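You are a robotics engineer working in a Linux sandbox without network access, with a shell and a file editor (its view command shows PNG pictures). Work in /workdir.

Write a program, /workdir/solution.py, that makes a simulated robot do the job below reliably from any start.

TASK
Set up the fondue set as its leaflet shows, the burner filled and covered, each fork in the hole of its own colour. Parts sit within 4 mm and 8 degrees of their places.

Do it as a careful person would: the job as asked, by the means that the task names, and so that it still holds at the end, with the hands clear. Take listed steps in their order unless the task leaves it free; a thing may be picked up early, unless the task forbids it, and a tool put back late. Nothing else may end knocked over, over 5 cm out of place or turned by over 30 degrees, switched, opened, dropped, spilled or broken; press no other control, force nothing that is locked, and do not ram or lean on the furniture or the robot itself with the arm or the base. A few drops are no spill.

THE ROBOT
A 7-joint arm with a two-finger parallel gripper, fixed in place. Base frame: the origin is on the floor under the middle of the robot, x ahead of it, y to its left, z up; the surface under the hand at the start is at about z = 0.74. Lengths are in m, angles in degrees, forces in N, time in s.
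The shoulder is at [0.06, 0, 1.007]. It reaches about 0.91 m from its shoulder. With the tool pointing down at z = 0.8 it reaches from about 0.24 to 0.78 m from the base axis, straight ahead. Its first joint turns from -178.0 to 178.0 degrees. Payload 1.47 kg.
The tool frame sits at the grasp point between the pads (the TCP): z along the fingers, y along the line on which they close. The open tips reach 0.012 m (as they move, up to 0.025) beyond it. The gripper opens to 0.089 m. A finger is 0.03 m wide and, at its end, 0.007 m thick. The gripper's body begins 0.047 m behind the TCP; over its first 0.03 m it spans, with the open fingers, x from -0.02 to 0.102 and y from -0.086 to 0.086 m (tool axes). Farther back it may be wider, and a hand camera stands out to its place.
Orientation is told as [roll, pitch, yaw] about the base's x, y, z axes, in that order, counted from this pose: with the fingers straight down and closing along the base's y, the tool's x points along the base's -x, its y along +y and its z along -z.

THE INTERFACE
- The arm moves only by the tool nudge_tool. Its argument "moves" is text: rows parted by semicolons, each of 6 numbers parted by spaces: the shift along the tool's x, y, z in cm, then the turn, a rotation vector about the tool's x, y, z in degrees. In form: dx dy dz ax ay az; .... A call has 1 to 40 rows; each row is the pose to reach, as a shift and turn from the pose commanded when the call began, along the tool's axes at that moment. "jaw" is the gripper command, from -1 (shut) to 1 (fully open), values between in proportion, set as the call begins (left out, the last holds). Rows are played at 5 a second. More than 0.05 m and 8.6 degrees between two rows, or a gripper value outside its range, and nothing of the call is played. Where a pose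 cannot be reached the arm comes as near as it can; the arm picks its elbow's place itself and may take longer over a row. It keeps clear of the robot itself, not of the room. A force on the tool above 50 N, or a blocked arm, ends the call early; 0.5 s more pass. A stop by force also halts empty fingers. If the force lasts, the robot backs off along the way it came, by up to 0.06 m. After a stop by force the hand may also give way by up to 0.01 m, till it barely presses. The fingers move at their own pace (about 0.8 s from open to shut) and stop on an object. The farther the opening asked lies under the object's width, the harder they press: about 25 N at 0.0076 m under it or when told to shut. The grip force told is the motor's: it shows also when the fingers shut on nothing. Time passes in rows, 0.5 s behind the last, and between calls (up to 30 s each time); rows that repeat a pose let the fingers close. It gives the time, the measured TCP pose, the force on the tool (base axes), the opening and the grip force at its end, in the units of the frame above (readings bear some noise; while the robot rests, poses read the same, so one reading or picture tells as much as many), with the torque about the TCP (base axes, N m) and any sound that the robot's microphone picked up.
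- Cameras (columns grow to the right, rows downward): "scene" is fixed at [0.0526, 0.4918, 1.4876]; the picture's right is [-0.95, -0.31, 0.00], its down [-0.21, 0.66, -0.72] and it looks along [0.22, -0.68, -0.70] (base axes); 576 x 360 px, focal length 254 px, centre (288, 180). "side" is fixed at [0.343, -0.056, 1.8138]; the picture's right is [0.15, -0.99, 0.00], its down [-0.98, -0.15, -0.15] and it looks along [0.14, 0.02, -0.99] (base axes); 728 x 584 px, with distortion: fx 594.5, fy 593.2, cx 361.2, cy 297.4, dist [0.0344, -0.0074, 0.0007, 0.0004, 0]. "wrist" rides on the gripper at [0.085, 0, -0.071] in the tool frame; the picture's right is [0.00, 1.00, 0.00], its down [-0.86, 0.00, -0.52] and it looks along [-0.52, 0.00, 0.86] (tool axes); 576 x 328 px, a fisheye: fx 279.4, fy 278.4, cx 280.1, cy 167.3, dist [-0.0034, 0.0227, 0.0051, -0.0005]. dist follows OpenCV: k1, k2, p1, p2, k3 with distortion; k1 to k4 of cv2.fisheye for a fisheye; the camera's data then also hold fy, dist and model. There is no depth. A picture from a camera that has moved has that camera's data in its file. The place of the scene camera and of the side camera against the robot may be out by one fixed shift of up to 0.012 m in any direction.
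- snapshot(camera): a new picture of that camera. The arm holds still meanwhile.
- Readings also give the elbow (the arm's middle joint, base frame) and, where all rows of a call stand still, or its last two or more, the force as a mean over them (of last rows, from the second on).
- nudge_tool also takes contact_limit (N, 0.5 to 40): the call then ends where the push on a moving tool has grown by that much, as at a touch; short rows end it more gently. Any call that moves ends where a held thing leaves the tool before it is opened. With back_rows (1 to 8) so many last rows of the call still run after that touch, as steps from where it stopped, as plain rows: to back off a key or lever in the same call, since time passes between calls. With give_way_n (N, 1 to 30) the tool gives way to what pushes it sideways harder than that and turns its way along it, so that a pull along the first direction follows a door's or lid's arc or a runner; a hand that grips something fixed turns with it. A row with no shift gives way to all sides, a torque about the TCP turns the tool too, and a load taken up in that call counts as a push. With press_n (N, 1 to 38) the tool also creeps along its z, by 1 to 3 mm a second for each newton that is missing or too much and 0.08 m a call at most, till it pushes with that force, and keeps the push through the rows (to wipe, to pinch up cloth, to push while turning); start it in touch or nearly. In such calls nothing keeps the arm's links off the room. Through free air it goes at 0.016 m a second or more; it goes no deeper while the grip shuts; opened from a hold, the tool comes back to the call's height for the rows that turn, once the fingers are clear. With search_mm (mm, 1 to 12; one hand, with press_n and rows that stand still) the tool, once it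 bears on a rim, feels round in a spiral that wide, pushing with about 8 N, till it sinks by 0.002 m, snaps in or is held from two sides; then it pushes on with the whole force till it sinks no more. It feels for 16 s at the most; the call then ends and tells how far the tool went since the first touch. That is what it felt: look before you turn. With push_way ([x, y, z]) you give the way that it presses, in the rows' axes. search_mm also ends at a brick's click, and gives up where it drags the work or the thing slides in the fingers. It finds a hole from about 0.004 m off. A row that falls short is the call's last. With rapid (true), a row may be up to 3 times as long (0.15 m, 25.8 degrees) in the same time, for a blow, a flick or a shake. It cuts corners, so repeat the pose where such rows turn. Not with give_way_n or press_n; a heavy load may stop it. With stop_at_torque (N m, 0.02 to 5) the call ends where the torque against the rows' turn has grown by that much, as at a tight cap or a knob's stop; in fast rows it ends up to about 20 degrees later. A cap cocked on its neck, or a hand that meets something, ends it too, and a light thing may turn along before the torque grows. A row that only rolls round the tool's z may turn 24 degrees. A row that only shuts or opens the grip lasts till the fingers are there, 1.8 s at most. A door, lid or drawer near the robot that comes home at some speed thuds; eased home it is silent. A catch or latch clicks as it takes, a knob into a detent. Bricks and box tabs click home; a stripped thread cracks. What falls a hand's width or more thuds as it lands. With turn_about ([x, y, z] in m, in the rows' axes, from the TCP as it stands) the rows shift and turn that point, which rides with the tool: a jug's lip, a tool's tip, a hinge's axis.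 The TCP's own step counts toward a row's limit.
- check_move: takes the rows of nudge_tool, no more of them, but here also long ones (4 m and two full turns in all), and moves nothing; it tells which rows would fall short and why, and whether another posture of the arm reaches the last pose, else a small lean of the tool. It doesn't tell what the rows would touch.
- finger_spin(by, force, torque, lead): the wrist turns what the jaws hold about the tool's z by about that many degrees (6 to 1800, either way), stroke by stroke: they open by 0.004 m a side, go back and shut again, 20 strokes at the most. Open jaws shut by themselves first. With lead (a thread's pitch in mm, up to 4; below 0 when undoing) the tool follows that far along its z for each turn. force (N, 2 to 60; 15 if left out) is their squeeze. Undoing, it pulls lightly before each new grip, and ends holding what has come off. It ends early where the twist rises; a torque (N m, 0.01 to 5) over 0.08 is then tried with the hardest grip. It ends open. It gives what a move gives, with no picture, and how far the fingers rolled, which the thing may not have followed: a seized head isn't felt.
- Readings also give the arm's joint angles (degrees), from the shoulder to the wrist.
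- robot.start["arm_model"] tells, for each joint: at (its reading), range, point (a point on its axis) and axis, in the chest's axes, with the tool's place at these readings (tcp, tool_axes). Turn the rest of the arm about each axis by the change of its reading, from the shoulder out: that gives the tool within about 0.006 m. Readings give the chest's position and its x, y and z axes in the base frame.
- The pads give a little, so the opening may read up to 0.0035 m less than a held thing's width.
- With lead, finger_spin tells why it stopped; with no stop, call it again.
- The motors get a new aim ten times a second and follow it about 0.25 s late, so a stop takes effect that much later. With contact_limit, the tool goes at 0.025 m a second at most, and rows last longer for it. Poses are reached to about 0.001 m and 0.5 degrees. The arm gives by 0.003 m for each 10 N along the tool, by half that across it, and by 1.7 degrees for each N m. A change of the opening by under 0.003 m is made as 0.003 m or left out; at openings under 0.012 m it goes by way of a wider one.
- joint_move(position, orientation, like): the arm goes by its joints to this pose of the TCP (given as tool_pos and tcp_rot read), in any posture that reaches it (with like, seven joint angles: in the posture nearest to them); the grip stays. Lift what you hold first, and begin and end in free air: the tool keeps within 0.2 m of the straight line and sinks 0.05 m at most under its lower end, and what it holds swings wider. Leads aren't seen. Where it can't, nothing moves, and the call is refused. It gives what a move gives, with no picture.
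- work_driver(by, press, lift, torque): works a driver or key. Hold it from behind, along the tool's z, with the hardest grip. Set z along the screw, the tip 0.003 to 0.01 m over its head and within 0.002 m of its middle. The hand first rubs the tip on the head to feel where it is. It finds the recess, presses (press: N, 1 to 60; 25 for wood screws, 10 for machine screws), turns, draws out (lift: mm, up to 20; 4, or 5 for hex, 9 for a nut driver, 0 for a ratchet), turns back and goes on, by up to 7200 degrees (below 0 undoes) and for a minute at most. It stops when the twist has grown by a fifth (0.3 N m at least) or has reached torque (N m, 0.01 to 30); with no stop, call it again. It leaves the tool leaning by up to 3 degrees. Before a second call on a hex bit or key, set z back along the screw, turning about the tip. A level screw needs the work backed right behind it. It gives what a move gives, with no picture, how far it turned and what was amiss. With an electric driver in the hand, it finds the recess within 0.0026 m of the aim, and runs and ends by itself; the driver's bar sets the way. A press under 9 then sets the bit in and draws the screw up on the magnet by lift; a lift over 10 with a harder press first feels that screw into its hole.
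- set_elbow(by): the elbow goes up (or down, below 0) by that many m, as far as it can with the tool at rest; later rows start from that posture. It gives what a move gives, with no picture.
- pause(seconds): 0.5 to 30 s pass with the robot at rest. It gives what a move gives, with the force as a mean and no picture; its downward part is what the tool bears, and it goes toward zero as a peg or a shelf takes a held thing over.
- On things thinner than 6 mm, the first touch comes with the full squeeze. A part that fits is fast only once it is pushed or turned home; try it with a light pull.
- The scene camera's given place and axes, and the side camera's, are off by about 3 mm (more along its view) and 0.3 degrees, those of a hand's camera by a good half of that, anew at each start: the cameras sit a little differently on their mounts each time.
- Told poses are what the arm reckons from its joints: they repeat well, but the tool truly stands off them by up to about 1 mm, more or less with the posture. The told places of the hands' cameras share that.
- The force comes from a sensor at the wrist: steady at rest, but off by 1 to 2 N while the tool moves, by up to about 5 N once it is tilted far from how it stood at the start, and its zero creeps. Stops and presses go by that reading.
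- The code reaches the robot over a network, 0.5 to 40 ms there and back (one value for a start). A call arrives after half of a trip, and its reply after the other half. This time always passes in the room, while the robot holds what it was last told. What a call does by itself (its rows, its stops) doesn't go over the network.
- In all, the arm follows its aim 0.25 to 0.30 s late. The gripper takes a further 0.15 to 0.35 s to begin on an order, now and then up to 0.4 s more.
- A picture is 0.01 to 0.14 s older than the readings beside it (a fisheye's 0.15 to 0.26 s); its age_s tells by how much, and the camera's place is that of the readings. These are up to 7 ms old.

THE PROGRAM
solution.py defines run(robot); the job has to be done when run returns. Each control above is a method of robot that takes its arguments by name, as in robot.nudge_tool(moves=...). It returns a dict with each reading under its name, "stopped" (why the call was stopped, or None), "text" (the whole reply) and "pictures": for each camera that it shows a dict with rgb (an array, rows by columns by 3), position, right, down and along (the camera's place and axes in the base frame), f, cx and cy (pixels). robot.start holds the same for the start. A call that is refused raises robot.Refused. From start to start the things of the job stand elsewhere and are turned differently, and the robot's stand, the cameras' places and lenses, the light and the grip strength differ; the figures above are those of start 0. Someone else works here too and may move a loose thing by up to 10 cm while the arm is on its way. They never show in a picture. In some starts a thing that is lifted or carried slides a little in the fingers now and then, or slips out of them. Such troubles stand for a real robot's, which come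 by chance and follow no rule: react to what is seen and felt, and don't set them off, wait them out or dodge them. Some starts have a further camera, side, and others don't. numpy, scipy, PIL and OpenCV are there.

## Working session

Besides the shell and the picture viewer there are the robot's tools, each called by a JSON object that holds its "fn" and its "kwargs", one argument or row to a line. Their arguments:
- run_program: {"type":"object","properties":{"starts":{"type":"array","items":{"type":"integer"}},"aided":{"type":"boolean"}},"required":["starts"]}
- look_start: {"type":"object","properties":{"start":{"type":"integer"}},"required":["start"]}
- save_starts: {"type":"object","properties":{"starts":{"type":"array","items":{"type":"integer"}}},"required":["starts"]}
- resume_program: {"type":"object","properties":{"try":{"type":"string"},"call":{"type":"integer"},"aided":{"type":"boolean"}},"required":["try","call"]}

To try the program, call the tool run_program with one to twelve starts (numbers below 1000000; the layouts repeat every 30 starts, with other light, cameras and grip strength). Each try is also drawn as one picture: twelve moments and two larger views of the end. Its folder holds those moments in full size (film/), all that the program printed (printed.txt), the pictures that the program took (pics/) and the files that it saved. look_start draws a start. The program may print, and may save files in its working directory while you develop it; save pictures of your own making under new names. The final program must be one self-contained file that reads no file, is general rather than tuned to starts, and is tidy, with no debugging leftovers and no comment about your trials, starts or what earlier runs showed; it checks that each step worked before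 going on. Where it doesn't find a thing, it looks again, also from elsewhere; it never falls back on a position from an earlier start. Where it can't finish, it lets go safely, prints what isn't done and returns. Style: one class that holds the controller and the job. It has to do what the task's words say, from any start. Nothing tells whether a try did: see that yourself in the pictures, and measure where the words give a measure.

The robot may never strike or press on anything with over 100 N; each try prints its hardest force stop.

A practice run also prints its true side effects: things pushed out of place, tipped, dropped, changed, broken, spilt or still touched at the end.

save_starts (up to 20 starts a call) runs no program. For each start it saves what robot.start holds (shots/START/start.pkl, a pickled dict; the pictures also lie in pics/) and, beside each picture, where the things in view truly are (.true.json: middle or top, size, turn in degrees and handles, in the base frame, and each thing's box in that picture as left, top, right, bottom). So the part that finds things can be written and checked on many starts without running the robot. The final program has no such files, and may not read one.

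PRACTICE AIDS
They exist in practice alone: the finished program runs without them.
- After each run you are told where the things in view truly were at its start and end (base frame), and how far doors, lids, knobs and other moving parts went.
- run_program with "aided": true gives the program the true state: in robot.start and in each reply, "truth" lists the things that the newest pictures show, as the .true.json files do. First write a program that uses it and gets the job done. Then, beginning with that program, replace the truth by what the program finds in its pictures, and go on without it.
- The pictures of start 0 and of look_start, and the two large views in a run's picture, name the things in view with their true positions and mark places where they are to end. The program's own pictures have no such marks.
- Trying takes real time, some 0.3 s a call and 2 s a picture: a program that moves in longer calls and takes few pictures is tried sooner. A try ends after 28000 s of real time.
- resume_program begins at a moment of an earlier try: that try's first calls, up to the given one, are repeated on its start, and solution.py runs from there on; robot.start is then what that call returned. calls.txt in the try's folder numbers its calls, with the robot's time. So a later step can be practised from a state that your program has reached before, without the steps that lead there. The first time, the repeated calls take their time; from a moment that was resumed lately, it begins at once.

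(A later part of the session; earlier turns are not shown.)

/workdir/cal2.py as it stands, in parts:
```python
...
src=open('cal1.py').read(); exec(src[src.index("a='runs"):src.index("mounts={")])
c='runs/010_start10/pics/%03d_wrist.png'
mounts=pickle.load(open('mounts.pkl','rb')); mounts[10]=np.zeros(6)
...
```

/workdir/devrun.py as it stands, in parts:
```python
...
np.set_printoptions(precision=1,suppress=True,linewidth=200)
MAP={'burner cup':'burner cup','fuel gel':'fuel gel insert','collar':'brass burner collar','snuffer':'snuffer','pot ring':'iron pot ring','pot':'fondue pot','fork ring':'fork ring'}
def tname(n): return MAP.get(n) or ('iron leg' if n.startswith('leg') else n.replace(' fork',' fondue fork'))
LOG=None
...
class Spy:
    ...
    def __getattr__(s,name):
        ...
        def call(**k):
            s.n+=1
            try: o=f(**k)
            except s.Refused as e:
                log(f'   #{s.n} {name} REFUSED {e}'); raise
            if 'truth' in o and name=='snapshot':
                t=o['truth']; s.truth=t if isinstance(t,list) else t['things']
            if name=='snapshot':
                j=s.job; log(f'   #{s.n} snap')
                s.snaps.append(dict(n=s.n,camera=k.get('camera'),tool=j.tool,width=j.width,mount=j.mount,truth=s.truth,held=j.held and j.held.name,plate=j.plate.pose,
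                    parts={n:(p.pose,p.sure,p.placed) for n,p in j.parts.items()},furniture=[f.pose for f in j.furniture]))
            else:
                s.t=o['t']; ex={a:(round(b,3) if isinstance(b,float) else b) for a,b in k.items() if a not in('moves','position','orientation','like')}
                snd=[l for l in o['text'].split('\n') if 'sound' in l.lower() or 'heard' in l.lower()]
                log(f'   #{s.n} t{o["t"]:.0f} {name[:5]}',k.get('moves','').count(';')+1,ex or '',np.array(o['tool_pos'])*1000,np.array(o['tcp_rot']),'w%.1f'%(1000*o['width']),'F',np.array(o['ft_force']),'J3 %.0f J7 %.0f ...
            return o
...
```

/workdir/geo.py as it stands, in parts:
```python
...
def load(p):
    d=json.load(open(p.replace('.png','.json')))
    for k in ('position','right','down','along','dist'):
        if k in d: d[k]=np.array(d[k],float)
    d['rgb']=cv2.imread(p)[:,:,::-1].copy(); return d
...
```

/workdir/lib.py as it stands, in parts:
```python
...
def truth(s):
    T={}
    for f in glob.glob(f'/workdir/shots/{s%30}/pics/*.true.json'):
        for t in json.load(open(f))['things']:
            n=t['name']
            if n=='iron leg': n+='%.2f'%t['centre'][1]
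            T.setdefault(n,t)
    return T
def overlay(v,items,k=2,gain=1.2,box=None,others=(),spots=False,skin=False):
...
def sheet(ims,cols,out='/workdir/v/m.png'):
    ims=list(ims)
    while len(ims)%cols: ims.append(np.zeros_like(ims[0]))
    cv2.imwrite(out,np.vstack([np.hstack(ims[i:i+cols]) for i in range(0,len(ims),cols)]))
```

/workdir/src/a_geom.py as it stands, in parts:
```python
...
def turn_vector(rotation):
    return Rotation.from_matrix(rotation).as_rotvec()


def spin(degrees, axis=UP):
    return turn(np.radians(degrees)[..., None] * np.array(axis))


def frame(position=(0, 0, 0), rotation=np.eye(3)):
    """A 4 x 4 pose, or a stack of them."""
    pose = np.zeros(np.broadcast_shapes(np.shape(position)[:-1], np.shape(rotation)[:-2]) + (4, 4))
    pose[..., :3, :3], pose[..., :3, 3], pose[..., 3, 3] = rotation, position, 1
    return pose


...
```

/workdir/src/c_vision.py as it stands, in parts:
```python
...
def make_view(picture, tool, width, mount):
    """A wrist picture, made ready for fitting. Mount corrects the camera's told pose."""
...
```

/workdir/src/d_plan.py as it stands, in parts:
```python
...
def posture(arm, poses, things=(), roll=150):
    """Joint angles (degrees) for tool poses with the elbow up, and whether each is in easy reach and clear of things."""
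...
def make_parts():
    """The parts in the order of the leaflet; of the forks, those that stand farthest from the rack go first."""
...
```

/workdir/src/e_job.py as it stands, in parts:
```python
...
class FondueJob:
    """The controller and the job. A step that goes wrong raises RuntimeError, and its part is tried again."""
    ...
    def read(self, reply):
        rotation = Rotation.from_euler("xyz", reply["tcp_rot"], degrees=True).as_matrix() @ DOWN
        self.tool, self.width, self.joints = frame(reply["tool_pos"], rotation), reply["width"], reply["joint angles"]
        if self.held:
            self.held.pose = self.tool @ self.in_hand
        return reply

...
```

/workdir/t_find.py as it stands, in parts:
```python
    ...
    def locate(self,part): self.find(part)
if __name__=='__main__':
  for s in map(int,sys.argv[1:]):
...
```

```bash
cd /workdir; cut -c1-190 runs/012_start0/events.txt | head -170
```

```text
survey  ...
   #1 t4 joint 1  [ 553.5   38.5 1104. ] [ -1.7  19.9 179.9] w88.8 F [0.  0.1 0.1] J3 1 J7 4 
   #2 t5 nudge 2  [ 553.4   38.3 1103.9] [ -1.7  19.9 179.8] w88.8 F [-0.1  0.   0.2] J3 1 J7 4 
   #3 snap
   #4 t7 nudge 7  [503.2   8.9 964.2] [ -0.7  20.1 179.7] w88.8 F [-0.2  0.1 -0.1] J3 -1 J7 1 
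   #5 t8 nudge 2  [503.3   9.2 964.4] [ -0.7  20.1 179.8] w88.8 F [-0.3  0.2  0. ] J3 -1 J7 1 
   #6 snap
   #7 t12 nudge 15  [551.7  -5.2 950. ] [ 0.2  0.  89.7] w88.8 F [0.3 0.5 0.1] J3 6 J7 90 
   #8 t13 nudge 2  [551.3  -5.2 949.8] [ 0.1  0.  89.8] w88.8 F [0.2 0.4 0.3] J3 6 J7 90 
   #9 snap
   #10 t16 nudge 11  [611.2 233.8 994.2] [-19.4   4.4 129.2] w88.8 F [0.1 0.3 0.2] J3 18 J7 75 
   #11 t16 set_e 1 {'by': 0.1} [610.8 233.3 994.1] [-19.5   4.4 129.2] w88.8 F [0.1 0.2 0.3] J3 18 J7 74 
   #12 t17 nudge 2  [610.9 233.3 994.1] [-19.5   4.4 129.2] w88.8 F [-0.1  0.3  0.1] J3 18 J7 74 
   #13 snap
   #14 t21 nudge 16  [ 594.1  267.  1003.7] [   5.3   19.4 -138.9] w88.8 F [ 0.  -0.2  0.3] J3 28 J7 -8 
   #15 t22 set_e 1 {'by': 0.1} [ 594.1  267.  1003.8] [   5.4   19.3 -138.9] w88.8 F [0.  0.1 0.1] J3 28 J7 -8 
   #16 t23 nudge 2  [ 594.2  267.  1003.7] [   5.4   19.3 -138.9] w88.8 F [-0.1 -0.1  0. ] J3 28 J7 -8 
   #17 snap
   #18 t26 nudge 11  [552.2  26.1 950.2] [ -0.1  -0.1 -89.8] w88.8 F [0.1 0.4 0.5] J3 21 J7 -85 
   #19 t27 set_e 1 {'by': 0.1} [552.3  26.3 950.4] [ -0.1  -0.1 -89.9] w88.8 F [0.  0.2 0.3] J3 21 J7 -85 
   #20 t28 nudge 2  [552.3  26.4 950.4] [ -0.1  -0.1 -89.9] w88.8 F [-0.1  0.3  0.3] J3 21 J7 -85 
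   #21 snap
   #22 t29 nudge 5  [630.6 -55.6 999.6] [  15.     2.9 -109.7] w88.8 F [-0.1  0.2 -0.4] J3 16 J7 -72 
   #23 t30 set_e 1 {'by': 0.1} [630.8 -55.5 999.8] [  15.     2.9 -109.6] w88.8 F [0.1 0.2 0.3] J3 16 J7 -72 
   #24 t31 nudge 2  [630.8 -55.5 999.9] [  15.     2.9 -109.6] w88.8 F [0.2 0.2 0.3] J3 16 J7 -72 
   #25 snap
   #26 t34 nudge 13  [600.7  11.4 944.4] [   0.2  -10.4 -179.9] w88.8 F [-0.3  0.3  0.1] J3 14 J7 5 
   #27 t35 set_e 1 {'by': 0.1} [600.7  11.6 944.7] [   0.2  -10.4 -179.8] w88.8 F [0.3 0.2 0.4] J3 14 J7 5 
   #28 t36 nudge 2  [600.7  11.7 944.6] [   0.2  -10.4 -179.8] w88.8 F [0.4 0.4 0.3] J3 14 J7 5 
   #29 snap
   #30 t39 nudge 10  [ 509.8 -203.5  968.9] [   4.4    9.3 -180. ] w88.8 F [0.2 0.6 0.5] J3 2 J7 -24 
   #31 t40 nudge 2  [ 510.  -203.2  968.5] [  4.4   9.3 180. ] w88.8 F [0.1 0.4 0.3] J3 2 J7 -24 
   #32 snap
   #33 t43 nudge 13  [ 627.3 -262.9 1003.3] [-13.    7.7  99.1] w88.8 F [0.1 0.4 0.3] J3 -4 J7 53 
   #34 t44 nudge 2  [ 627.3 -263.  1002.9] [-13.    7.7  99.2] w88.8 F [-0.1  0.4  0. ] J3 -4 J7 53 
   #35 snap
 calibrate    0.2s
 find blue fork [ 730.7 -214.4  821. ] l0 h0 ERR [0.7 0.6 0. ] tilt 0 yaw -90 True [0.6] 0.7s
 find white fork none  False [0.39, 0.2] 1.2s
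   #36 t49 nudge 4  [ 680.1 -272.5  942.4] [ 0.3  0.1 89.9] w88.8 F [ 0.   0.5 -0.5] J3 -5 J7 65 
   #37 t50 nudge 2  [ 680.2 -272.5  942.9] [ 0.2  0.2 89.9] w88.8 F [0.2 0.4 0.2] J3 -5 J7 65 
   #38 snap
 find white fork none  False [0.34, 0.12] 1.1s
   #39 t54 nudge 9  [ 480.5 -245.1  942.9] [ -0.2  -0.2 150.1] w88.8 F [ 0.2 -0.2  0.6] J3 -1 J7 -1 
   #40 t55 nudge 2  [ 480.8 -245.2  942.9] [ -0.2  -0.3 150. ] w88.8 F [0.3 0.2 0.7] J3 -1 J7 -0 
   #41 snap
 find white fork none  False [0.34, 0.13] 1.1s
   #42 t59 nudge 11  [478.2 -29.2 942.3] [   0.4   -0.3 -129.8] w88.8 F [-0.1  0.4  0.1] J3 10 J7 -55 
   #43 t60 nudge 2  [478.2 -29.7 942.1] [   0.3   -0.3 -130. ] w88.8 F [-0.4  0.4  0.3] J3 10 J7 -55 
   #44 snap
 find white fork none  False [0.39, 0.26] 1.1s
   #45 t64 nudge 10  [714.8 -17.  943.5] [   0.1    0.3 -109.9] w88.8 F [0.1 0.4 0.5] J3 15 J7 -67 
   #46 t64 set_e 1 {'by': 0.1} [714.7 -17.1 943.9] [   0.2    0.3 -109.9] w88.8 F [-0.3  0.3  0.6] J3 15 J7 -67 
   #47 t65 nudge 2  [714.7 -17.1 943.9] [   0.2    0.3 -109.9] w88.8 F [-0.3  0.3  0.6] J3 15 J7 -67 
   #48 snap
 find white fork none  False [0.39, 0.29] 1.0s
   #49 t69 nudge 11  [693.6 249.2 941.8] [ -3.7   9.1 179.8] w88.8 F [-0.3  0.1  0.3] J3 6 J7 24 
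   #50 t70 nudge 2  [693.8 248.5 942.1] [ -3.7   9.2 179.7] w88.8 F [0.  0.1 0.4] J3 6 J7 24 
   #51 snap
 find white fork none  False [0.39, 0.27] 1.0s
   #52 t74 nudge 8  [502.7 261.1 943.2] [ -0.2  -0.2 180. ] w88.8 F [0.  0.5 0.3] J3 10 J7 32 
   #53 t75 nudge 2  [503.  261.1 943.2] [ -0.2  -0.2 180. ] w88.8 F [-0.2  0.2  0.4] J3 10 J7 32 
   #54 snap
 find white fork none  False [0.39, 0.27] 1.0s
   #55 t80 nudge 19  [ 593.6 -200.2  944. ] [-0.1  0.  59.8] w88.8 F [0.  0.1 0.1] J3 -19 J7 95 
   #56 t81 set_e 1 {'by': 0.1} [ 593.4 -200.   944. ] [-0.2  0.1 59.9] w88.8 F [0.  0.  0.4] J3 -19 J7 95 
   #57 t82 nudge 2  [ 593.4 -200.   944. ] [-0.2  0.1 59.9] w88.8 F [-0.1  0.   0.3] J3 -19 J7 95 
   #58 snap
 find white fork [ 680.4 -169.1  821. ] l0 h0 ERR [0.4 0.9 0. ] tilt 0 yaw -90 True [0.43, 0.27] 1.0s
 find green fork [ 680.8 -124.2  821. ] l0 h0 ERR [0.8 0.8 0. ] tilt 0 yaw -90 True [0.69] 0.7s
 find purple fork [ 730.9 -124.2  821. ] l0 h0 ERR [0.9 0.8 0. ] tilt 0 yaw -90 True [0.57] 0.7s
 find yellow fork [ 680.5 -214.   821. ] l0 h0 ERR [0.5 1.  0. ] tilt 0 yaw -90 True [0.65] 0.7s
 find red fork [ 730.9 -168.8  821. ] l0 h0 ERR [0.9 1.2 0. ] tilt 0 yaw -90 True [0.63, 0.3] 0.9s
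 find leg 1 [480.3 225.6 805.7] l0 h0 ERR [0.3 0.6 0.7] tilt 0 yaw -90 True [0.5, 0.19] 1.4s
 find leg 2 [480.1 275.8 805.7] l0 h0 ERR [0.1 0.8 0.7] tilt 0 yaw -90 True [0.19, 0.62] 1.3s
 find leg 3 [480.7 175.7 805.7] l0 h0 ERR [0.7 0.7 0.7] tilt 0 yaw -90 True [0.19, 0.49] 1.4s
 find pot [711.1 367.8 785.8] l0 h96 ERR [0.1 1.8 0.8] tilt 0 yaw -172 True [0.57, 0.35] 1.9s
 find fork ring [704.5 120.7 765.5] l0 h0 ERR [0.5 0.7 0.5] tilt 0 yaw -90 True [0.56] 3.5s
 find pot ring [580.2 210.7 758. ] l0 h0 ERR [-9.8  0.7 -0. ] tilt 0 yaw -90 True [0.64, 0.1] 2.7s
 find fuel gel [ 565.1 -321.7  767.2] l0 h0 ERR [0.1 0.3 0.2] tilt 0 yaw 10 True [0.51] 1.0s
 find collar [ 643.5 -297.   764.7] l0 h0 ERR [0.5 1.  0.7] tilt 0 yaw 68 True [0.59] 1.0s
 find snuffer [ 447.9 -139.9  764.2] l0 h0 ERR [-0.1  1.1  0.2] tilt 0 yaw -27 True [0.69, 0.25, 0.53, 0.52] 2.8s
 find burner cup [ 489.4 -314.   764.2] l0 h0 ERR [1.4 1.  0.2] tilt 0 yaw 2 True [0.58, 0.12, 0.1, 0.16] 4.1s
 survey    37.2s
set_up burner cup ...
pick burner cup ...
 choose_grip burner cup [ 489.4 -314.   764.2] l0 h0 ERR [1.4 1.  0.2] tilt 0 yaw 2 pitch 0 open 70  0.6s
   #59 t109 nudge 3 {'jaw': 0.562} [ 593.4 -200.   944. ] [-0.2  0.1 59.9] w70.1 F [-0.3  0.   0. ] J3 -19 J7 95 
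   #60 t112 nudge 11  [ 489.6 -313.5  872.9] [ -0.2  -0.2 135.3] w70.1 F [-0.7  0.1  0.2] J3 -14 J7 5 
   #61 t113 set_e 1 {'by': 0.1} [ 489.9 -314.2  873.6] [ -0.1  -0.2 135.1] w70.1 F [-0.2  0.1  0.2] J3 -14 J7 5 
   #62 t114 nudge 2  [ 489.9 -314.2  873.7] [ -0.1  -0.1 135.1] w70.1 F [-0.2  0.   0.1] J3 -14 J7 5 
   #63 snap
 look_around burner cup [ 488.6 -314.4  764.2] l0 h0 ERR [0.6 0.6 0.2] tilt 0 yaw 2   0.2s
   #64 t116 nudge 7  [ 488.6 -314.4  812.7] [  0.1   0.1 135.1] w70.1 F [-0.2  0.3  0.6] J3 -13 J7 4 
   #65 t117 nudge 2  [ 488.6 -314.4  812.9] [  0.1   0.2 135.1] w70.1 F [-0.4  0.2  0.6] J3 -13 J7 4 
   #66 t118 nudge 2  [ 488.6 -314.4  812.9] [  0.1   0.2 135.1] w70.1 F [-0.2  0.1  0.6] J3 -13 J7 4 
   #67 snap
 look_around burner cup [ 488.5 -314.6  764.2] l0 h0 ERR [0.5 0.4 0.2] tilt 0 yaw 2   0.2s
   #68 t119 nudge 1  [ 488.6 -314.6  814. ] [ -0.1  -0.3 135.1] w70.1 F [-0.3  0.1  0. ] J3 -13 J7 3 
   #69 t126 nudge 33 {'contact_limit': 4} [ 488.6 -314.7  780.9] [  0.1   0.1 134.6] w70.1 F [0.  0.2 0.3] J3 -12 J7 3 
 feel  left 0.5  0.0s
   #70 t128 nudge 3 {'jaw': -1.0} [ 488.7 -314.7  780.9] [  0.1   0.2 134.6] w49.2 F [-0.2  0.2  0.7] J3 -12 J7 3 
   #71 t129 nudge 3  [ 488.3 -314.3  797.2] [  0.2   0.2 134.6] w49.2 F [-0.3  0.3 -0.4] J3 -13 J7 4 
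 pick burner cup [ 488.3 -314.4  780. ] l0 h-0 ERR [ 0.3  0.6 16. ] tilt 0 yaw 2   1.0s
place burner cup ...
   #72 t130 nudge 2  [ 487.8 -314.4  812.1] [  0.2   0.2 134.6] w49.2 F [-0.3  0.1 -0.5] J3 -13 J7 4 
   #73 t133 nudge 14  [550.4  10.8 828. ] [  -0.3    0.  -179.9] w49.2 F [-0.2 -0.2 -0.1] J3 3 J7 2 
   #74 t134 nudge 1  [550.7  10.6 811.8] [   0.2    0.1 -179.9] w49.2 F [-0.4  0.2  0. ] J3 3 J7 2 
   #75 t135 nudge 2  [550.3  10.6 811.5] [   0.2    0.1 -179.9] w49.2 F [-0.5  0.2 -0.2] J3 3 J7 2 
   #76 snap
 gauge burner cup [550.2  10.1 794.4] l0 h45 ERR [ 0.2  0.1 -0.6] tilt 0 yaw 48 in hand [-0.2  0.4 29.4] [0.26] 0.1s
   #77 t136 nudge 1  [550.4  10.6 811.5] [   0.2    0.1 -179.9] w49.2 F [-0.5  0.4  0. ] J3 3 J7 2 
   #78 t137 nudge 3  [551.   10.7 801. ] [   0.2    0.  -179.9] w49.2 F [-0.5  0.  -0.2] J3 3 J7 3 
   #79 t140 nudge 14 {'contact_limit': 4} [551.   10.6 793. ] [  0.2   0.1 179.6] w49.2 F [-0.2  0.  -0.3] J3 3 J7 3 stopped in row 12: the force on the tool changed by as much as was asked;
 feel  left 5.6  0.0s
   #80 t141 nudge 2  [551.4  10.7 811.6] [   0.2    0.1 -179.9] w49.2 F [-0.1  0.3 -0.4] J3 3 J7 2 
   #81 t142 nudge 2  [551.2  10.4 811.6] [   0.2    0.1 -179.9] w49.2 F [-0.2  0.3 -0.3] J3 3 J7 2 
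   #82 snap
 gauge burner cup [551.1   9.9 794.5] l0 h45 ERR [ 0.1 -0.1 -0.5] tilt 2 yaw 47 in hand [-0.2  0.4 29.4] [0.19] 0.1s
   #83 t143 nudge 1  [551.2  10.4 811.6] [   0.2    0.1 -179.9] w49.2 F [-0.3  0.2 -0.3] J3 3 J7 2 
   #84 t144 nudge 3  [550.   11.  801.5] [   0.2    0.1 -179.9] w49.2 F [ 0.1  0.2 -0.2] J3 3 J7 3 
   #85 t147 nudge 15 {'contact_limit': 4} [551.   10.5 790.4] [   0.6    0.2 -180. ] w49.2 F [-0.7  0.3  1.1] J3 3 J7 3 stopped in row 15: the force on the tool changed by as much as was ask
 feel  left 3.1  0.0s
 place burner cup [550.9   9.9 773.3] l0 h45 ERR [ -0.1  -0.1 -21.7] tilt 2 yaw 47   0.4s
let_go  ...
   #86 t149 nudge 3 {'jaw': 0.337} [551.   10.5 790.4] [   0.6    0.2 -180. ] w59.5 F [-0.5  0.1  0.1] J3 3 J7 3 
   #87 t150 nudge 5  [550.5  10.8 825.3] [   0.6    0.3 -179.9] w59.5 F [-0.2  0.2  0.1] J3 3 J7 3 
 let_go    0.0s
   #88 t152 nudge 3  [549.9  10.6 875.5] [   0.6    0.2 -180. ] w59.5 F [-0.3  0.2  0. ] J3 3 J7 2 
   #89 t153 nudge 2  [550.1  10.5 875.2] [   0.6    0.2 -179.9] w59.5 F [-0.5  0.2  0.1] J3 3 J7 2 
   #90 snap
 check burner cup [551.1  10.8 773.2] l0 h45 ERR [1.1 0.8 0.2] tilt 0 yaw 46  [0.56] 0.2s
 set_up burner cup [551.1  10.8 773.2] l0 h45 ERR [1.1 0.8 0.2] tilt 0 yaw 46   1.6s
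set_up fuel gel ...
pick fuel gel ...
 choose_grip fuel gel [ 565.1 -321.7  767.2] l0 h0 ERR [0.1 0.3 0.2] tilt 0 yaw 10 pitch 0 open 61  0.8s
   #91 t157 nudge 14  [ 564.5 -322.6  878.5] [ -0.2  -0.2 149.6] w59.5 F [-0.4 -0.1  0.3] J3 -11 J7 -6 
   #92 t158 set_e 1 {'by': 0.1} [ 564.6 -322.1  878.7] [ -0.2  -0.1 149.6] w59.5 F [-0.3  0.1  0.2] J3 -11 J7 -6 
   #93 t159 nudge 2  [ 564.6 -322.1  878.7] [ -0.2  -0.1 149.6] w59.5 F [-0.4  0.1 -0.1] J3 -11 J7 -6 
   #94 snap
 find collar [ 643.5 -297.   764.7] l0 h0 ERR [0.5 1.  0.7] tilt 0 yaw 68 False [0.15, 0.24] 0.3s
 look_around fuel gel [ 566.2 -321.   767.2] l0 h0 ERR [1.2 1.  0.2] tilt 0 yaw 10   0.5s
   #95 t161 nudge 6  [ 566.3 -320.9  819.2] [ -0.2   0.  150.1] w59.5 F [-0.3  0.1 -0.1] J3 -10 J7 -7 
   #96 t162 nudge 2  [ 566.4 -320.9  819.7] [ -0.2   0.  150.1] w59.5 F [-0.3  0.1  0. ] J3 -10 J7 -7 
   #97 t163 nudge 2  [ 566.4 -320.9  819.6] [ -0.1   0.  150.1] w59.5 F [-0.2  0.   0.1] J3 -10 J7 -7 
   #98 snap
 look_around fuel gel [ 565.5 -320.7  767.2] l0 h0 ERR [0.5 1.3 0.2] tilt 0 yaw 10   0.2s
   #99 t164 nudge 1  [ 565.1 -320.1  819.3] [ -0.1   0.  150.1] w59.5 F [-0.2 -0.2  0. ] J3 -10 J7 -7 
   #100 t169 nudge 24 {'contact_limit': 4} [ 566.  -320.9  795.1] [  0.2   0.3 150.1] w59.5 F [-0.3 -0.2  0.5] J3 -10 J7 -8 
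 feel  left 0.7  0.0s
   #101 t171 nudge 3 {'jaw': -1.0} [ 566.1 -320.9  795.2] [  0.2   0.3 150.1] w40.8 F [-0.3 -0.1  0.3] J3 -10 J7 -8 
   #102 t172 nudge 3  [ 565.9 -321.6  811.7] [  0.2   0.3 150.1] w40.8 F [ 0.1  0.1 -0.3] J3 -10 J7 -7 
 pick fuel gel [ 566.  -321.8  783.4] l0 h0 ERR [ 1.   0.2 16.4] tilt 0 yaw 10   1.6s
place fuel gel ...
   #103 t174 nudge 4  [ 566.6 -321.4  871.4] [  0.2   0.3 150.1] w40.8 F [-0.7  0.  -0.1] J3 -11 J7 -6 
   #104 t177 nudge 14  [550.4  10.9 861.9] [  0.1  -0.1 179.8] w40.8 F [-0.1  0.  -0.1] J3 2 J7 2 
   #105 t178 nudge 1  [551.5  11.  846.4] [  -0.4   -0.2 -179.6] w40.8 F [-0.3  0.2  0.1] J3 2 J7 1 
   #106 t179 nudge 2  [551.5  11.  846.5] [  -0.4   -0.2 -179.6] w40.8 F [-0.1 -0.1  0.1] J3 2 J7 1 
   #107 snap
 gauge fuel gel [563.2  10.6 784.8] l33 h30 ERR [ 12.2  -0.4 -33.2] tilt 1 yaw 40 in hand [20.1  1.  74.4] [0.24] 0.1s
   #108 t180 nudge 5  [574.8  11.4 877.1] [   0.3  -32.6 -179.9] w40.8 F [-0.4 -0.2 -0.2] J3 2 J7 2 
   #109 t181 nudge 3  [574.5  12.  864.9] [  -0.3  -32.8 -179.5] w40.8 F [-0.2  0.1 -0.2] J3 2 J7 1 
   #110 t188 nudge 30 {'contact_limit': 4} [574.3  11.4 835.8] [  -0.3  -32.7 -179.5] w40.8 F [-0.3  0.1 -0.1] J3 2 J7 1 
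 feel  left 0.5  0.0s
 place fuel gel [551.   10.6 777.5] l0 h30 ERR [ -0.   -0.4 -40.5] tilt 1 yaw 40   0.3s
let_go  ...
   #111 t190 nudge 3 {'jaw': 0.146} [574.3  11.4 835.8] [  -0.3  -32.7 -179.5] w50.4 F [-0.2  0.1  0.4] J3 2 J7 1 
   #112 t190 nudge 1  [574.2  11.5 832.1] [  -0.3  -32.8 -179.5] w50.4 F [-0.1  0.1  0.3] J3 2 J7 1 
 let_go    0.0s
   #113 t191 nudge 3  [573.9  11.5 881.9] [  -0.1  -33.  -179.6] w50.4 F [-0.1  0.1  0.1] J3 2 J7 1 
```

View /workdir/runs/012_start0/film.png

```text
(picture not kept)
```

```bash
cd /workdir; cat > dbg.py <<'EOF'
from lib import *
MAP={'burner cup':'burner cup','fuel gel':'fuel gel insert','collar':'brass burner collar','snuffer':'snuffer','pot ring':'iron pot ring','pot':'fondue pot','fork ring':'fork ring'}
def tname(n): return MAP.get(n) or ('iron leg' if n.startswith('leg') else n.replace(' fork',' fondue fork'))
PARTS={p.name:p for p in make_parts()}
def rundir(r): return sorted(glob.glob(f'/workdir/runs/{r}*'))[0]
def snaps(r): return {s['n']:s for s in pickle.load(open(rundir(r)+'/snaps.pkl','rb'))}
def view(r,n,S=None,mount=None):
    S=S or snaps(r); s=S[n]; f=glob.glob(rundir(r)+'/pics/%03d_wrist.png'%n)[0]; pic=geo.load(f)
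    v=make_view(pic,s['tool'],s['width'],S[max(S)]['mount'] if mount is None else mount); v.rgb=pic['rgb']; v.snap=s; v.n=n; return v
def things(s,but=()):
    T=[Record(shape=PLATE,pose=s['plate'],name='plate')]+[Record(shape=sh,pose=p,name='f') for sh,p in zip((LEAFLET,RACK,HOLDER),s['furniture'])]
    return T+[Record(shape=PARTS[n].shape,pose=p[0],name=n) for n,p in s['parts'].items() if p[0] is not None and n not in but]
if __name__=='__main__':
    r=sys.argv[1]; S=snaps(r); ims=[]; k=float(os.environ.get('K',1.3))
    for n in map(int,sys.argv[2:]):
        v=view(r,n,S); T=things(v.snap)
        im=overlay(v,[(t.shape,t.pose) for t in T if t.name!='f'] if not os.environ.get('RAW') else [],k=k); cv2.putText(im,str(n),(5,20),0,0.7,(0,255,255),2); ims.append(im)
    sheet(ims,int(os.environ.get('C',2)))
EOF
python dbg.py 012 76 82 107 94 98 90; ls runs/012_start0/pics | head
```

```text
000_scene.json
000_scene.png
000_side.json
000_side.png
000_wrist.json
000_wrist.png
003_wrist.json
003_wrist.png
007_wrist.json
007_wrist.pngTraceback (most recent call last):
  File "/workdir/dbg.py", line 16, in <module>
    v=view(r,n,S); T=things(v.snap)
  File "/workdir/dbg.py", line 8, in view
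    S=S or snaps(r); s=S[n]; f=glob.glob(rundir(r)+'/pics/%03d_wrist.png'%n)[0]; pic=geo.load(f)
                               ~~~~~~~~~~~~~~~~~~~~~~~~~~~~~~~~~~~~~~~~~~~~~^^^
IndexError: list index out of range
```

View /workdir/v/m.png

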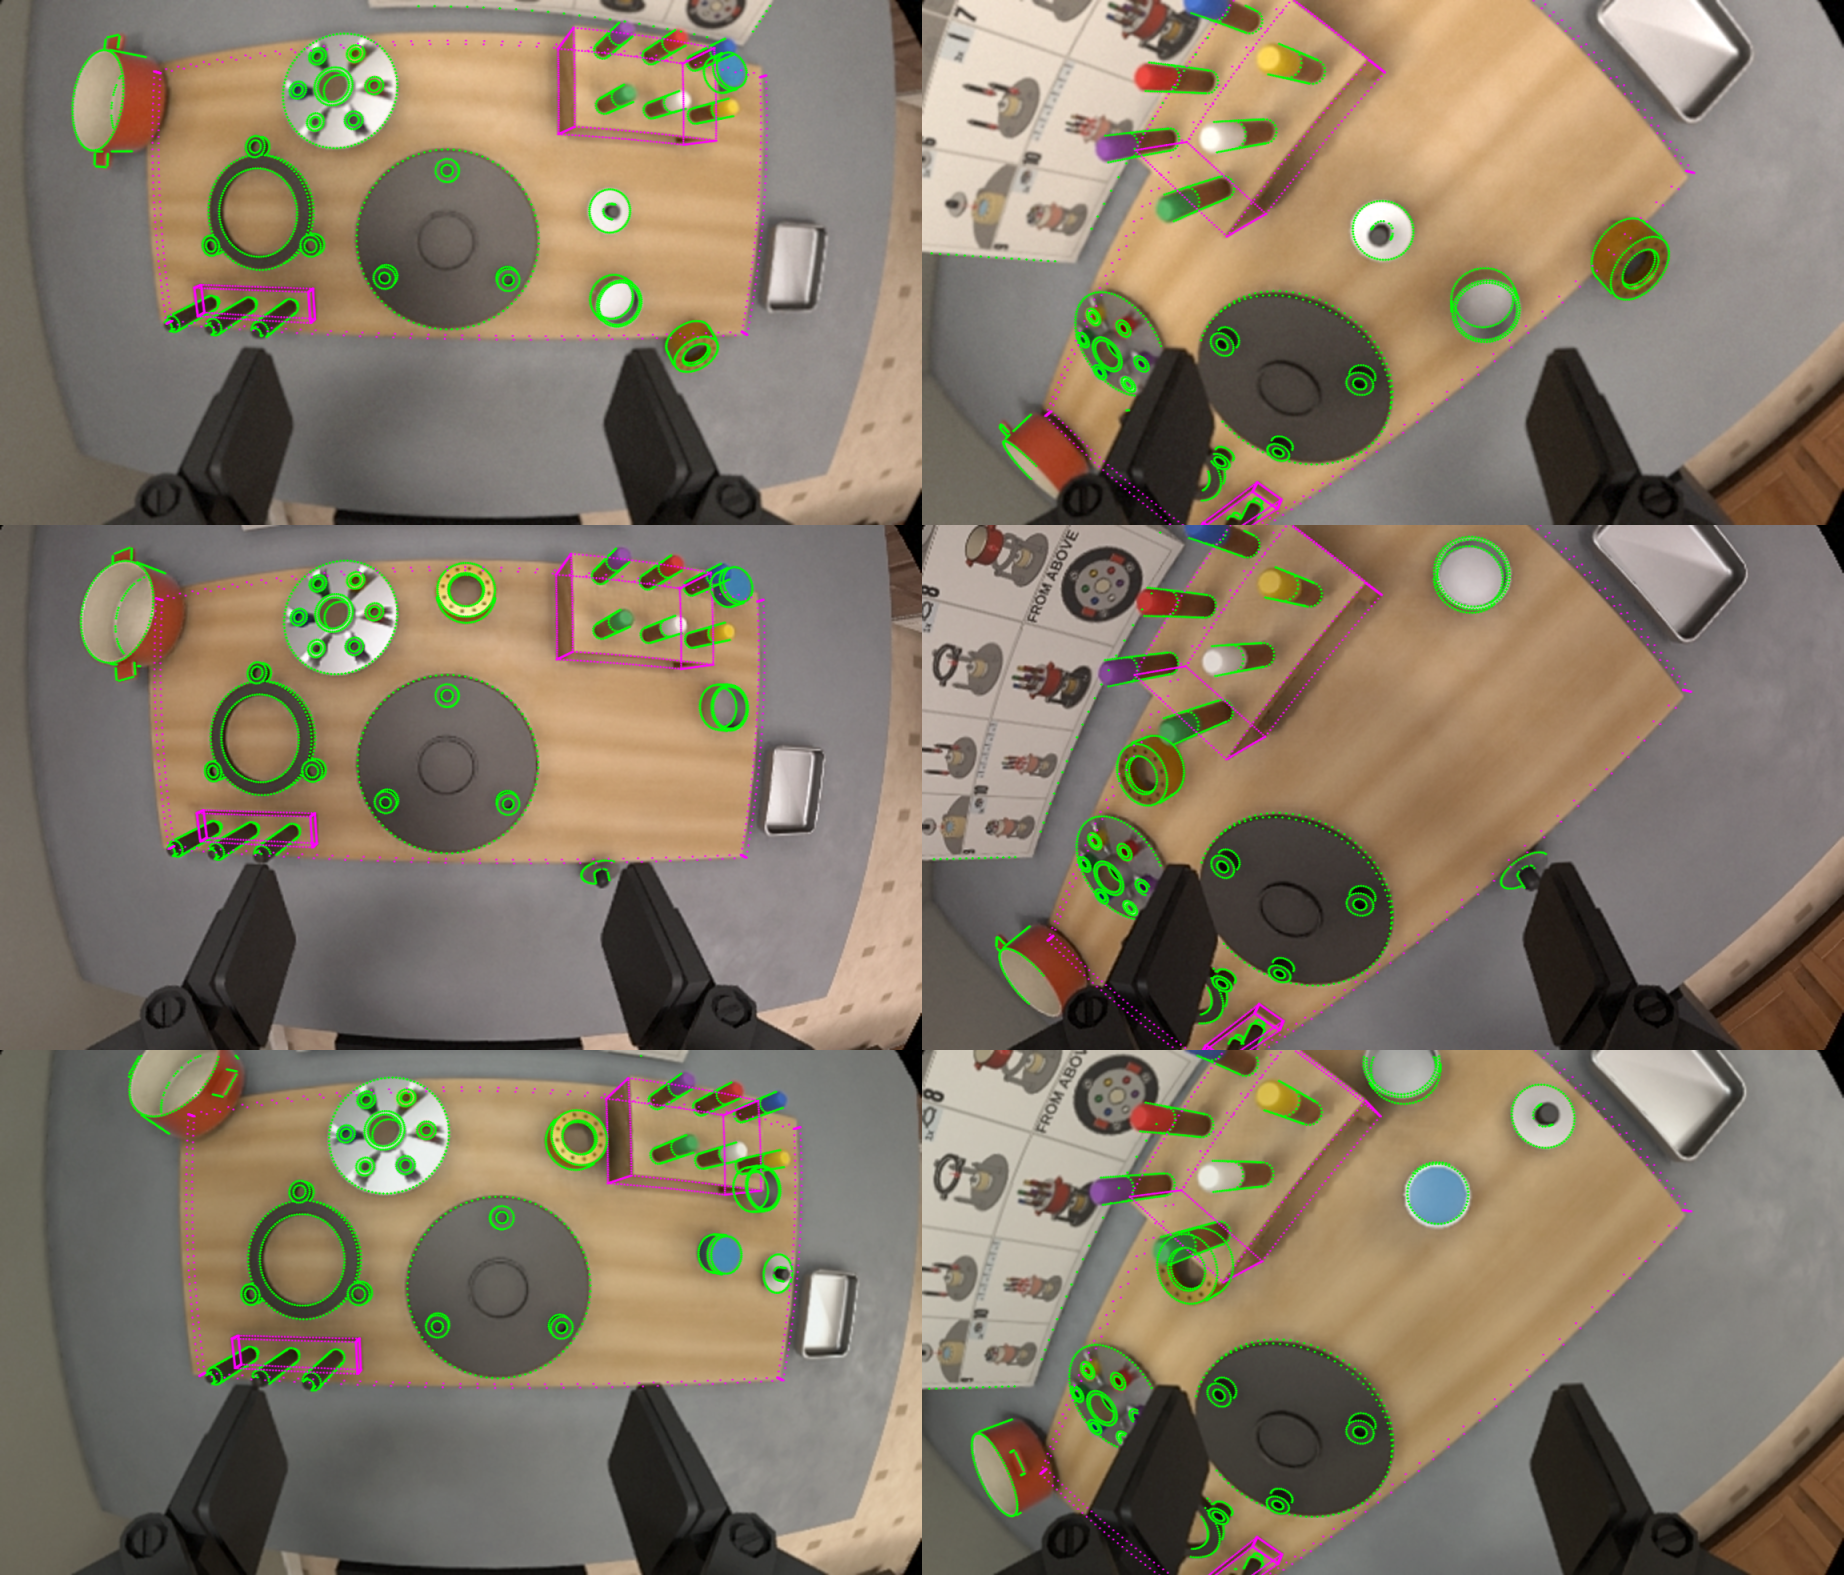

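```bash
cd /workdir; head -12 runs/012_start0/calls.txt | cut -c1-150; ls runs/012_start0/pics/*wrist.png | wc -l;  ls runs/012_start0/pics/ | grep wrist.png | tr '\n' ' '; python - <<'EOF'
import pickle
print([s['n'] for s in pickle.load(open('/workdir/runs/012_start0/snaps.pkl','rb'))])
EOF
```

```text
1 3.8 s joint_move
2 4.8 s nudge_tool
3 4.8 s snapshot
4 7.1 s nudge_tool
5 8.0 s nudge_tool
6 8.0 s snapshot
7 11.7 s nudge_tool
8 12.6 s nudge_tool
9 12.6 s snapshot
10 15.5 s nudge_tool
11 16.3 s set_elbow
12 17.2 s nudge_tool
66
000_wrist.png 003_wrist.png 007_wrist.png 011_wrist.png 015_wrist.png 020_wrist.png 025_wrist.png 029_wrist.png 034_wrist.png 038_wrist.png 041_wrist.png 045_wrist.png 049_wrist.png 052_wrist.png 057_wrist.png 061_wrist.png 065_wrist.png 070_wrist.png 076_wrist.png 081_wrist.png 092_wrist.png 099_wrist.png 108_wrist.png 113_wrist.png 117_wrist.png 128_wrist.png 137_wrist.png 140_wrist.png 146_wrist.png 149_wrist.png 153_wrist.png 157_wrist.png 167_wrist.png 176_wrist.png 179_wrist.png 185_wrist.png 188_wrist.png 192_wrist.png 202_wrist.png 212_wrist.png 218_wrist.png 223_wrist.png 226_wrist.png 231_wrist.png 234_wrist.png 237_wrist.png 242_wrist.png 247_wrist.png 250_wrist.png 254_wrist.png 257_wrist.png 260_wrist.png 263_wrist.png 268_wrist.png 273_wrist.png 276_wrist.png 279_wrist.png 283_wrist.png 287_wrist.png 292_wrist.png 296_wrist.png 299_wrist.png 302_wrist.png 305_wrist.png 308_wrist.png 313_wrist.png [3, 6, 9, 13, 17, 21, 25, 29, 32, 35, 38, 41, 44, 48, 51, 54, 58, 63, 67, 76, 82, 90, 94, 98, 107, 115, 118, 123, 126, 129, 133, 142, 150, 153, 158, 161, 165, 174, 183, 188, 193, 196, 200, 203, 206, 210, 215, 218, 221, 224, 227, 230, 234, 239, 242, 245, 248, 252, 257, 260, 263, 266, 269, 272, 276]
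```

```bash
cd /workdir; python - <<'EOF'
s=open('dbg.py').read()
s=s.replace("f=glob.glob(rundir(r)+'/pics/%03d_wrist.png'%n)[0]","f=sorted(glob.glob(rundir(r)+'/pics/*_wrist.png'),key=lambda f:int(os.path.basename(f).split('_')[0]))[1+sorted(S).index(n)]")
open('dbg.py','w').write(s)
EOF
python dbg.py 012 76 82 107 94 98 90
```

```text
(no output)
```

View /workdir/v/m.png

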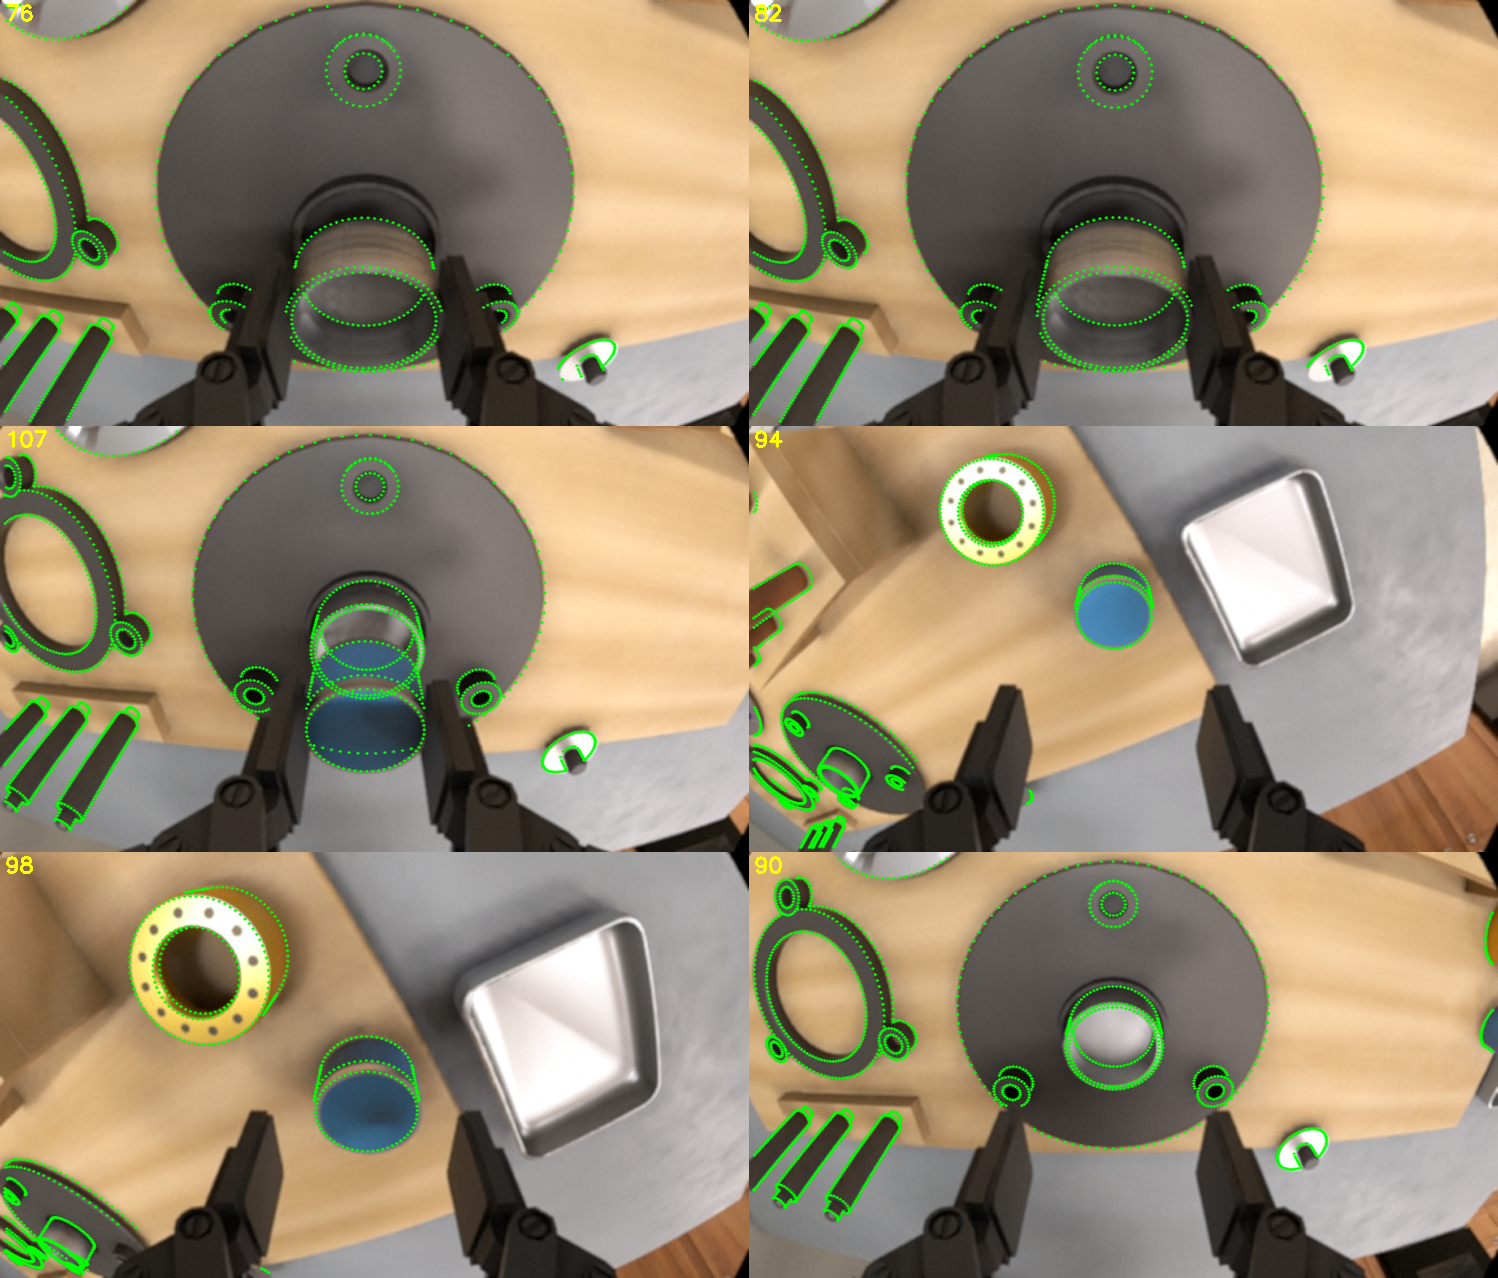

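```bash
cd /workdir; cat > solution.py <<'EOF'
import sys
sys.path.insert(0,'/workdir')
from devrun import *
def run(robot):
    j=FondueJob(robot); out=open('ev.txt','w')
    goal=frame([0.55,0.0,0.95],spin(180.)@DOWN)
    o=j.read(robot.joint_move(position=goal[:3,3].tolist(),orientation=[0,0,180],like=posture(j.arm,goal)[0].tolist()))
    cmd=[goal]
    def go(d,n,hold=0,**k):
        g=frame(np.array(d)/1000)@cmd[0]; P=[frame(np.array(d)/1000*(i+1)/n)@cmd[0] for i in range(n)]+[g]*hold
        steps=np.linalg.inv(cmd[0])@np.array(P)
        rows=np.hstack([100*steps[:,:3,3],np.degrees(turn_vector(steps[:,:3,:3]))])
        o=j.read(robot.nudge_tool(moves="; ".join(" ".join(f"{v:.4f}" for v in r) for r in rows),**k)); cmd[0]=g
        print(d,n,hold,k,'err',(j.tool[:3,3]-g[:3,3])*1000,np.degrees(turn_vector(j.tool[:3,:3]@g[:3,:3].T)),np.round(o['joint angles'],1),file=out)
    go([0,0,0],1); go([0,0,0],1); go([0,0,0],2)
    for rep in range(2):
        for i in range(4): go([0,0,-10],3)
        go([0,0,0],2); go([0,0,0],2)
        for i in range(4): go([0,0,10],3)
    for i in range(4): go([0,0,-10],3,2)
    for i in range(4): go([0,0,-8],8,contact_limit=4)
    for i in range(4): go([0,0,-2],2,contact_limit=4)
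    for i in range(4): go([0.5,0,0],1)
    for i in range(4): go([0,0.5,0],1)
    for i in range(4): go([-0.5,0,0],1,2)
    for i in range(3): go([0,0,20],3)
    for i in range(4): go([0,0,-8],16)
    print(o['text'],file=out)
    o=robot.set_elbow(by=-0.05); print(o['text'],file=out)
    o=robot.set_elbow(by=0.2); print(o['text'],file=out)
EOF
```

```text
(no output)
```

{"fn": "run_program", "kwargs": {
  "starts": [0],
  "aided": true
}}

```text
start 0: the program ran to its end; ended at 79 s after 57 calls; force stops 0; side effects: none; picture: runs/013_start0/film.png
truly, at the start (base frame, m): burner cup middle [0.488, -0.315, 0.764], turned 2.0 degrees; fuel gel insert middle [0.565, -0.322, 0.767], turned 10.0 degrees; brass burner collar middle [0.643, -0.298, 0.764], turned 68.0 degrees; snuffer middle [0.448, -0.141, 0.764], turned -27.0 degrees; iron leg middle [0.48, 0.275, 0.805], turned -90.0 degrees; iron leg middle [0.48, 0.225, 0.805], turned -90.0 degrees; iron leg middle [0.48, 0.175, 0.805], turned -90.0 degrees; iron pot ring middle [0.59, 0.21, 0.758], turned -90.0 degrees; fondue pot middle [0.711, 0.366, 0.785], turned -172.0 degrees; fork ring middle [0.704, 0.12, 0.765], turned -90.0 degrees; red fondue fork middle [0.73, -0.17, 0.821], turned -90.0 degrees; yellow fondue fork middle [0.68, -0.215, 0.821], turned -90.0 degrees; green fondue fork middle [0.68, -0.125, 0.821], turned -90.0 degrees; blue fondue fork middle [0.73, -0.215, 0.821], turned -90.0 degrees; white fondue fork middle [0.68, -0.17, 0.821], turned -90.0 degrees; purple fondue fork middle [0.73, -0.125, 0.821], turned -90.0 degrees
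truly, at the end (base frame, m): burner cup middle [0.488, -0.315, 0.764], turned 2.0 degrees; fuel gel insert middle [0.565, -0.322, 0.767], turned 10.0 degrees; brass burner collar middle [0.643, -0.298, 0.764], turned 68.0 degrees; snuffer middle [0.448, -0.141, 0.764], turned -27.0 degrees; iron leg middle [0.48, 0.275, 0.805], turned -90.0 degrees; iron leg middle [0.48, 0.225, 0.805], turned -90.0 degrees; iron leg middle [0.48, 0.175, 0.805], turned -90.0 degrees; iron pot ring middle [0.59, 0.21, 0.758], turned -90.0 degrees; fondue pot middle [0.711, 0.366, 0.785], turned -172.0 degrees; fork ring middle [0.704, 0.12, 0.765], turned -90.0 degrees; red fondue fork middle [0.73, -0.17, 0.821], turned -90.0 degrees; yellow fondue fork middle [0.68, -0.215, 0.821], turned -90.0 degrees; green fondue fork middle [0.68, -0.125, 0.821], turned -90.0 degrees; blue fondue fork middle [0.73, -0.215, 0.821], turned -90.0 degrees; white fondue fork middle [0.68, -0.17, 0.821], turned -90.0 degrees; purple fondue fork middle [0.73, -0.125, 0.821], turned -90.0 degrees
```

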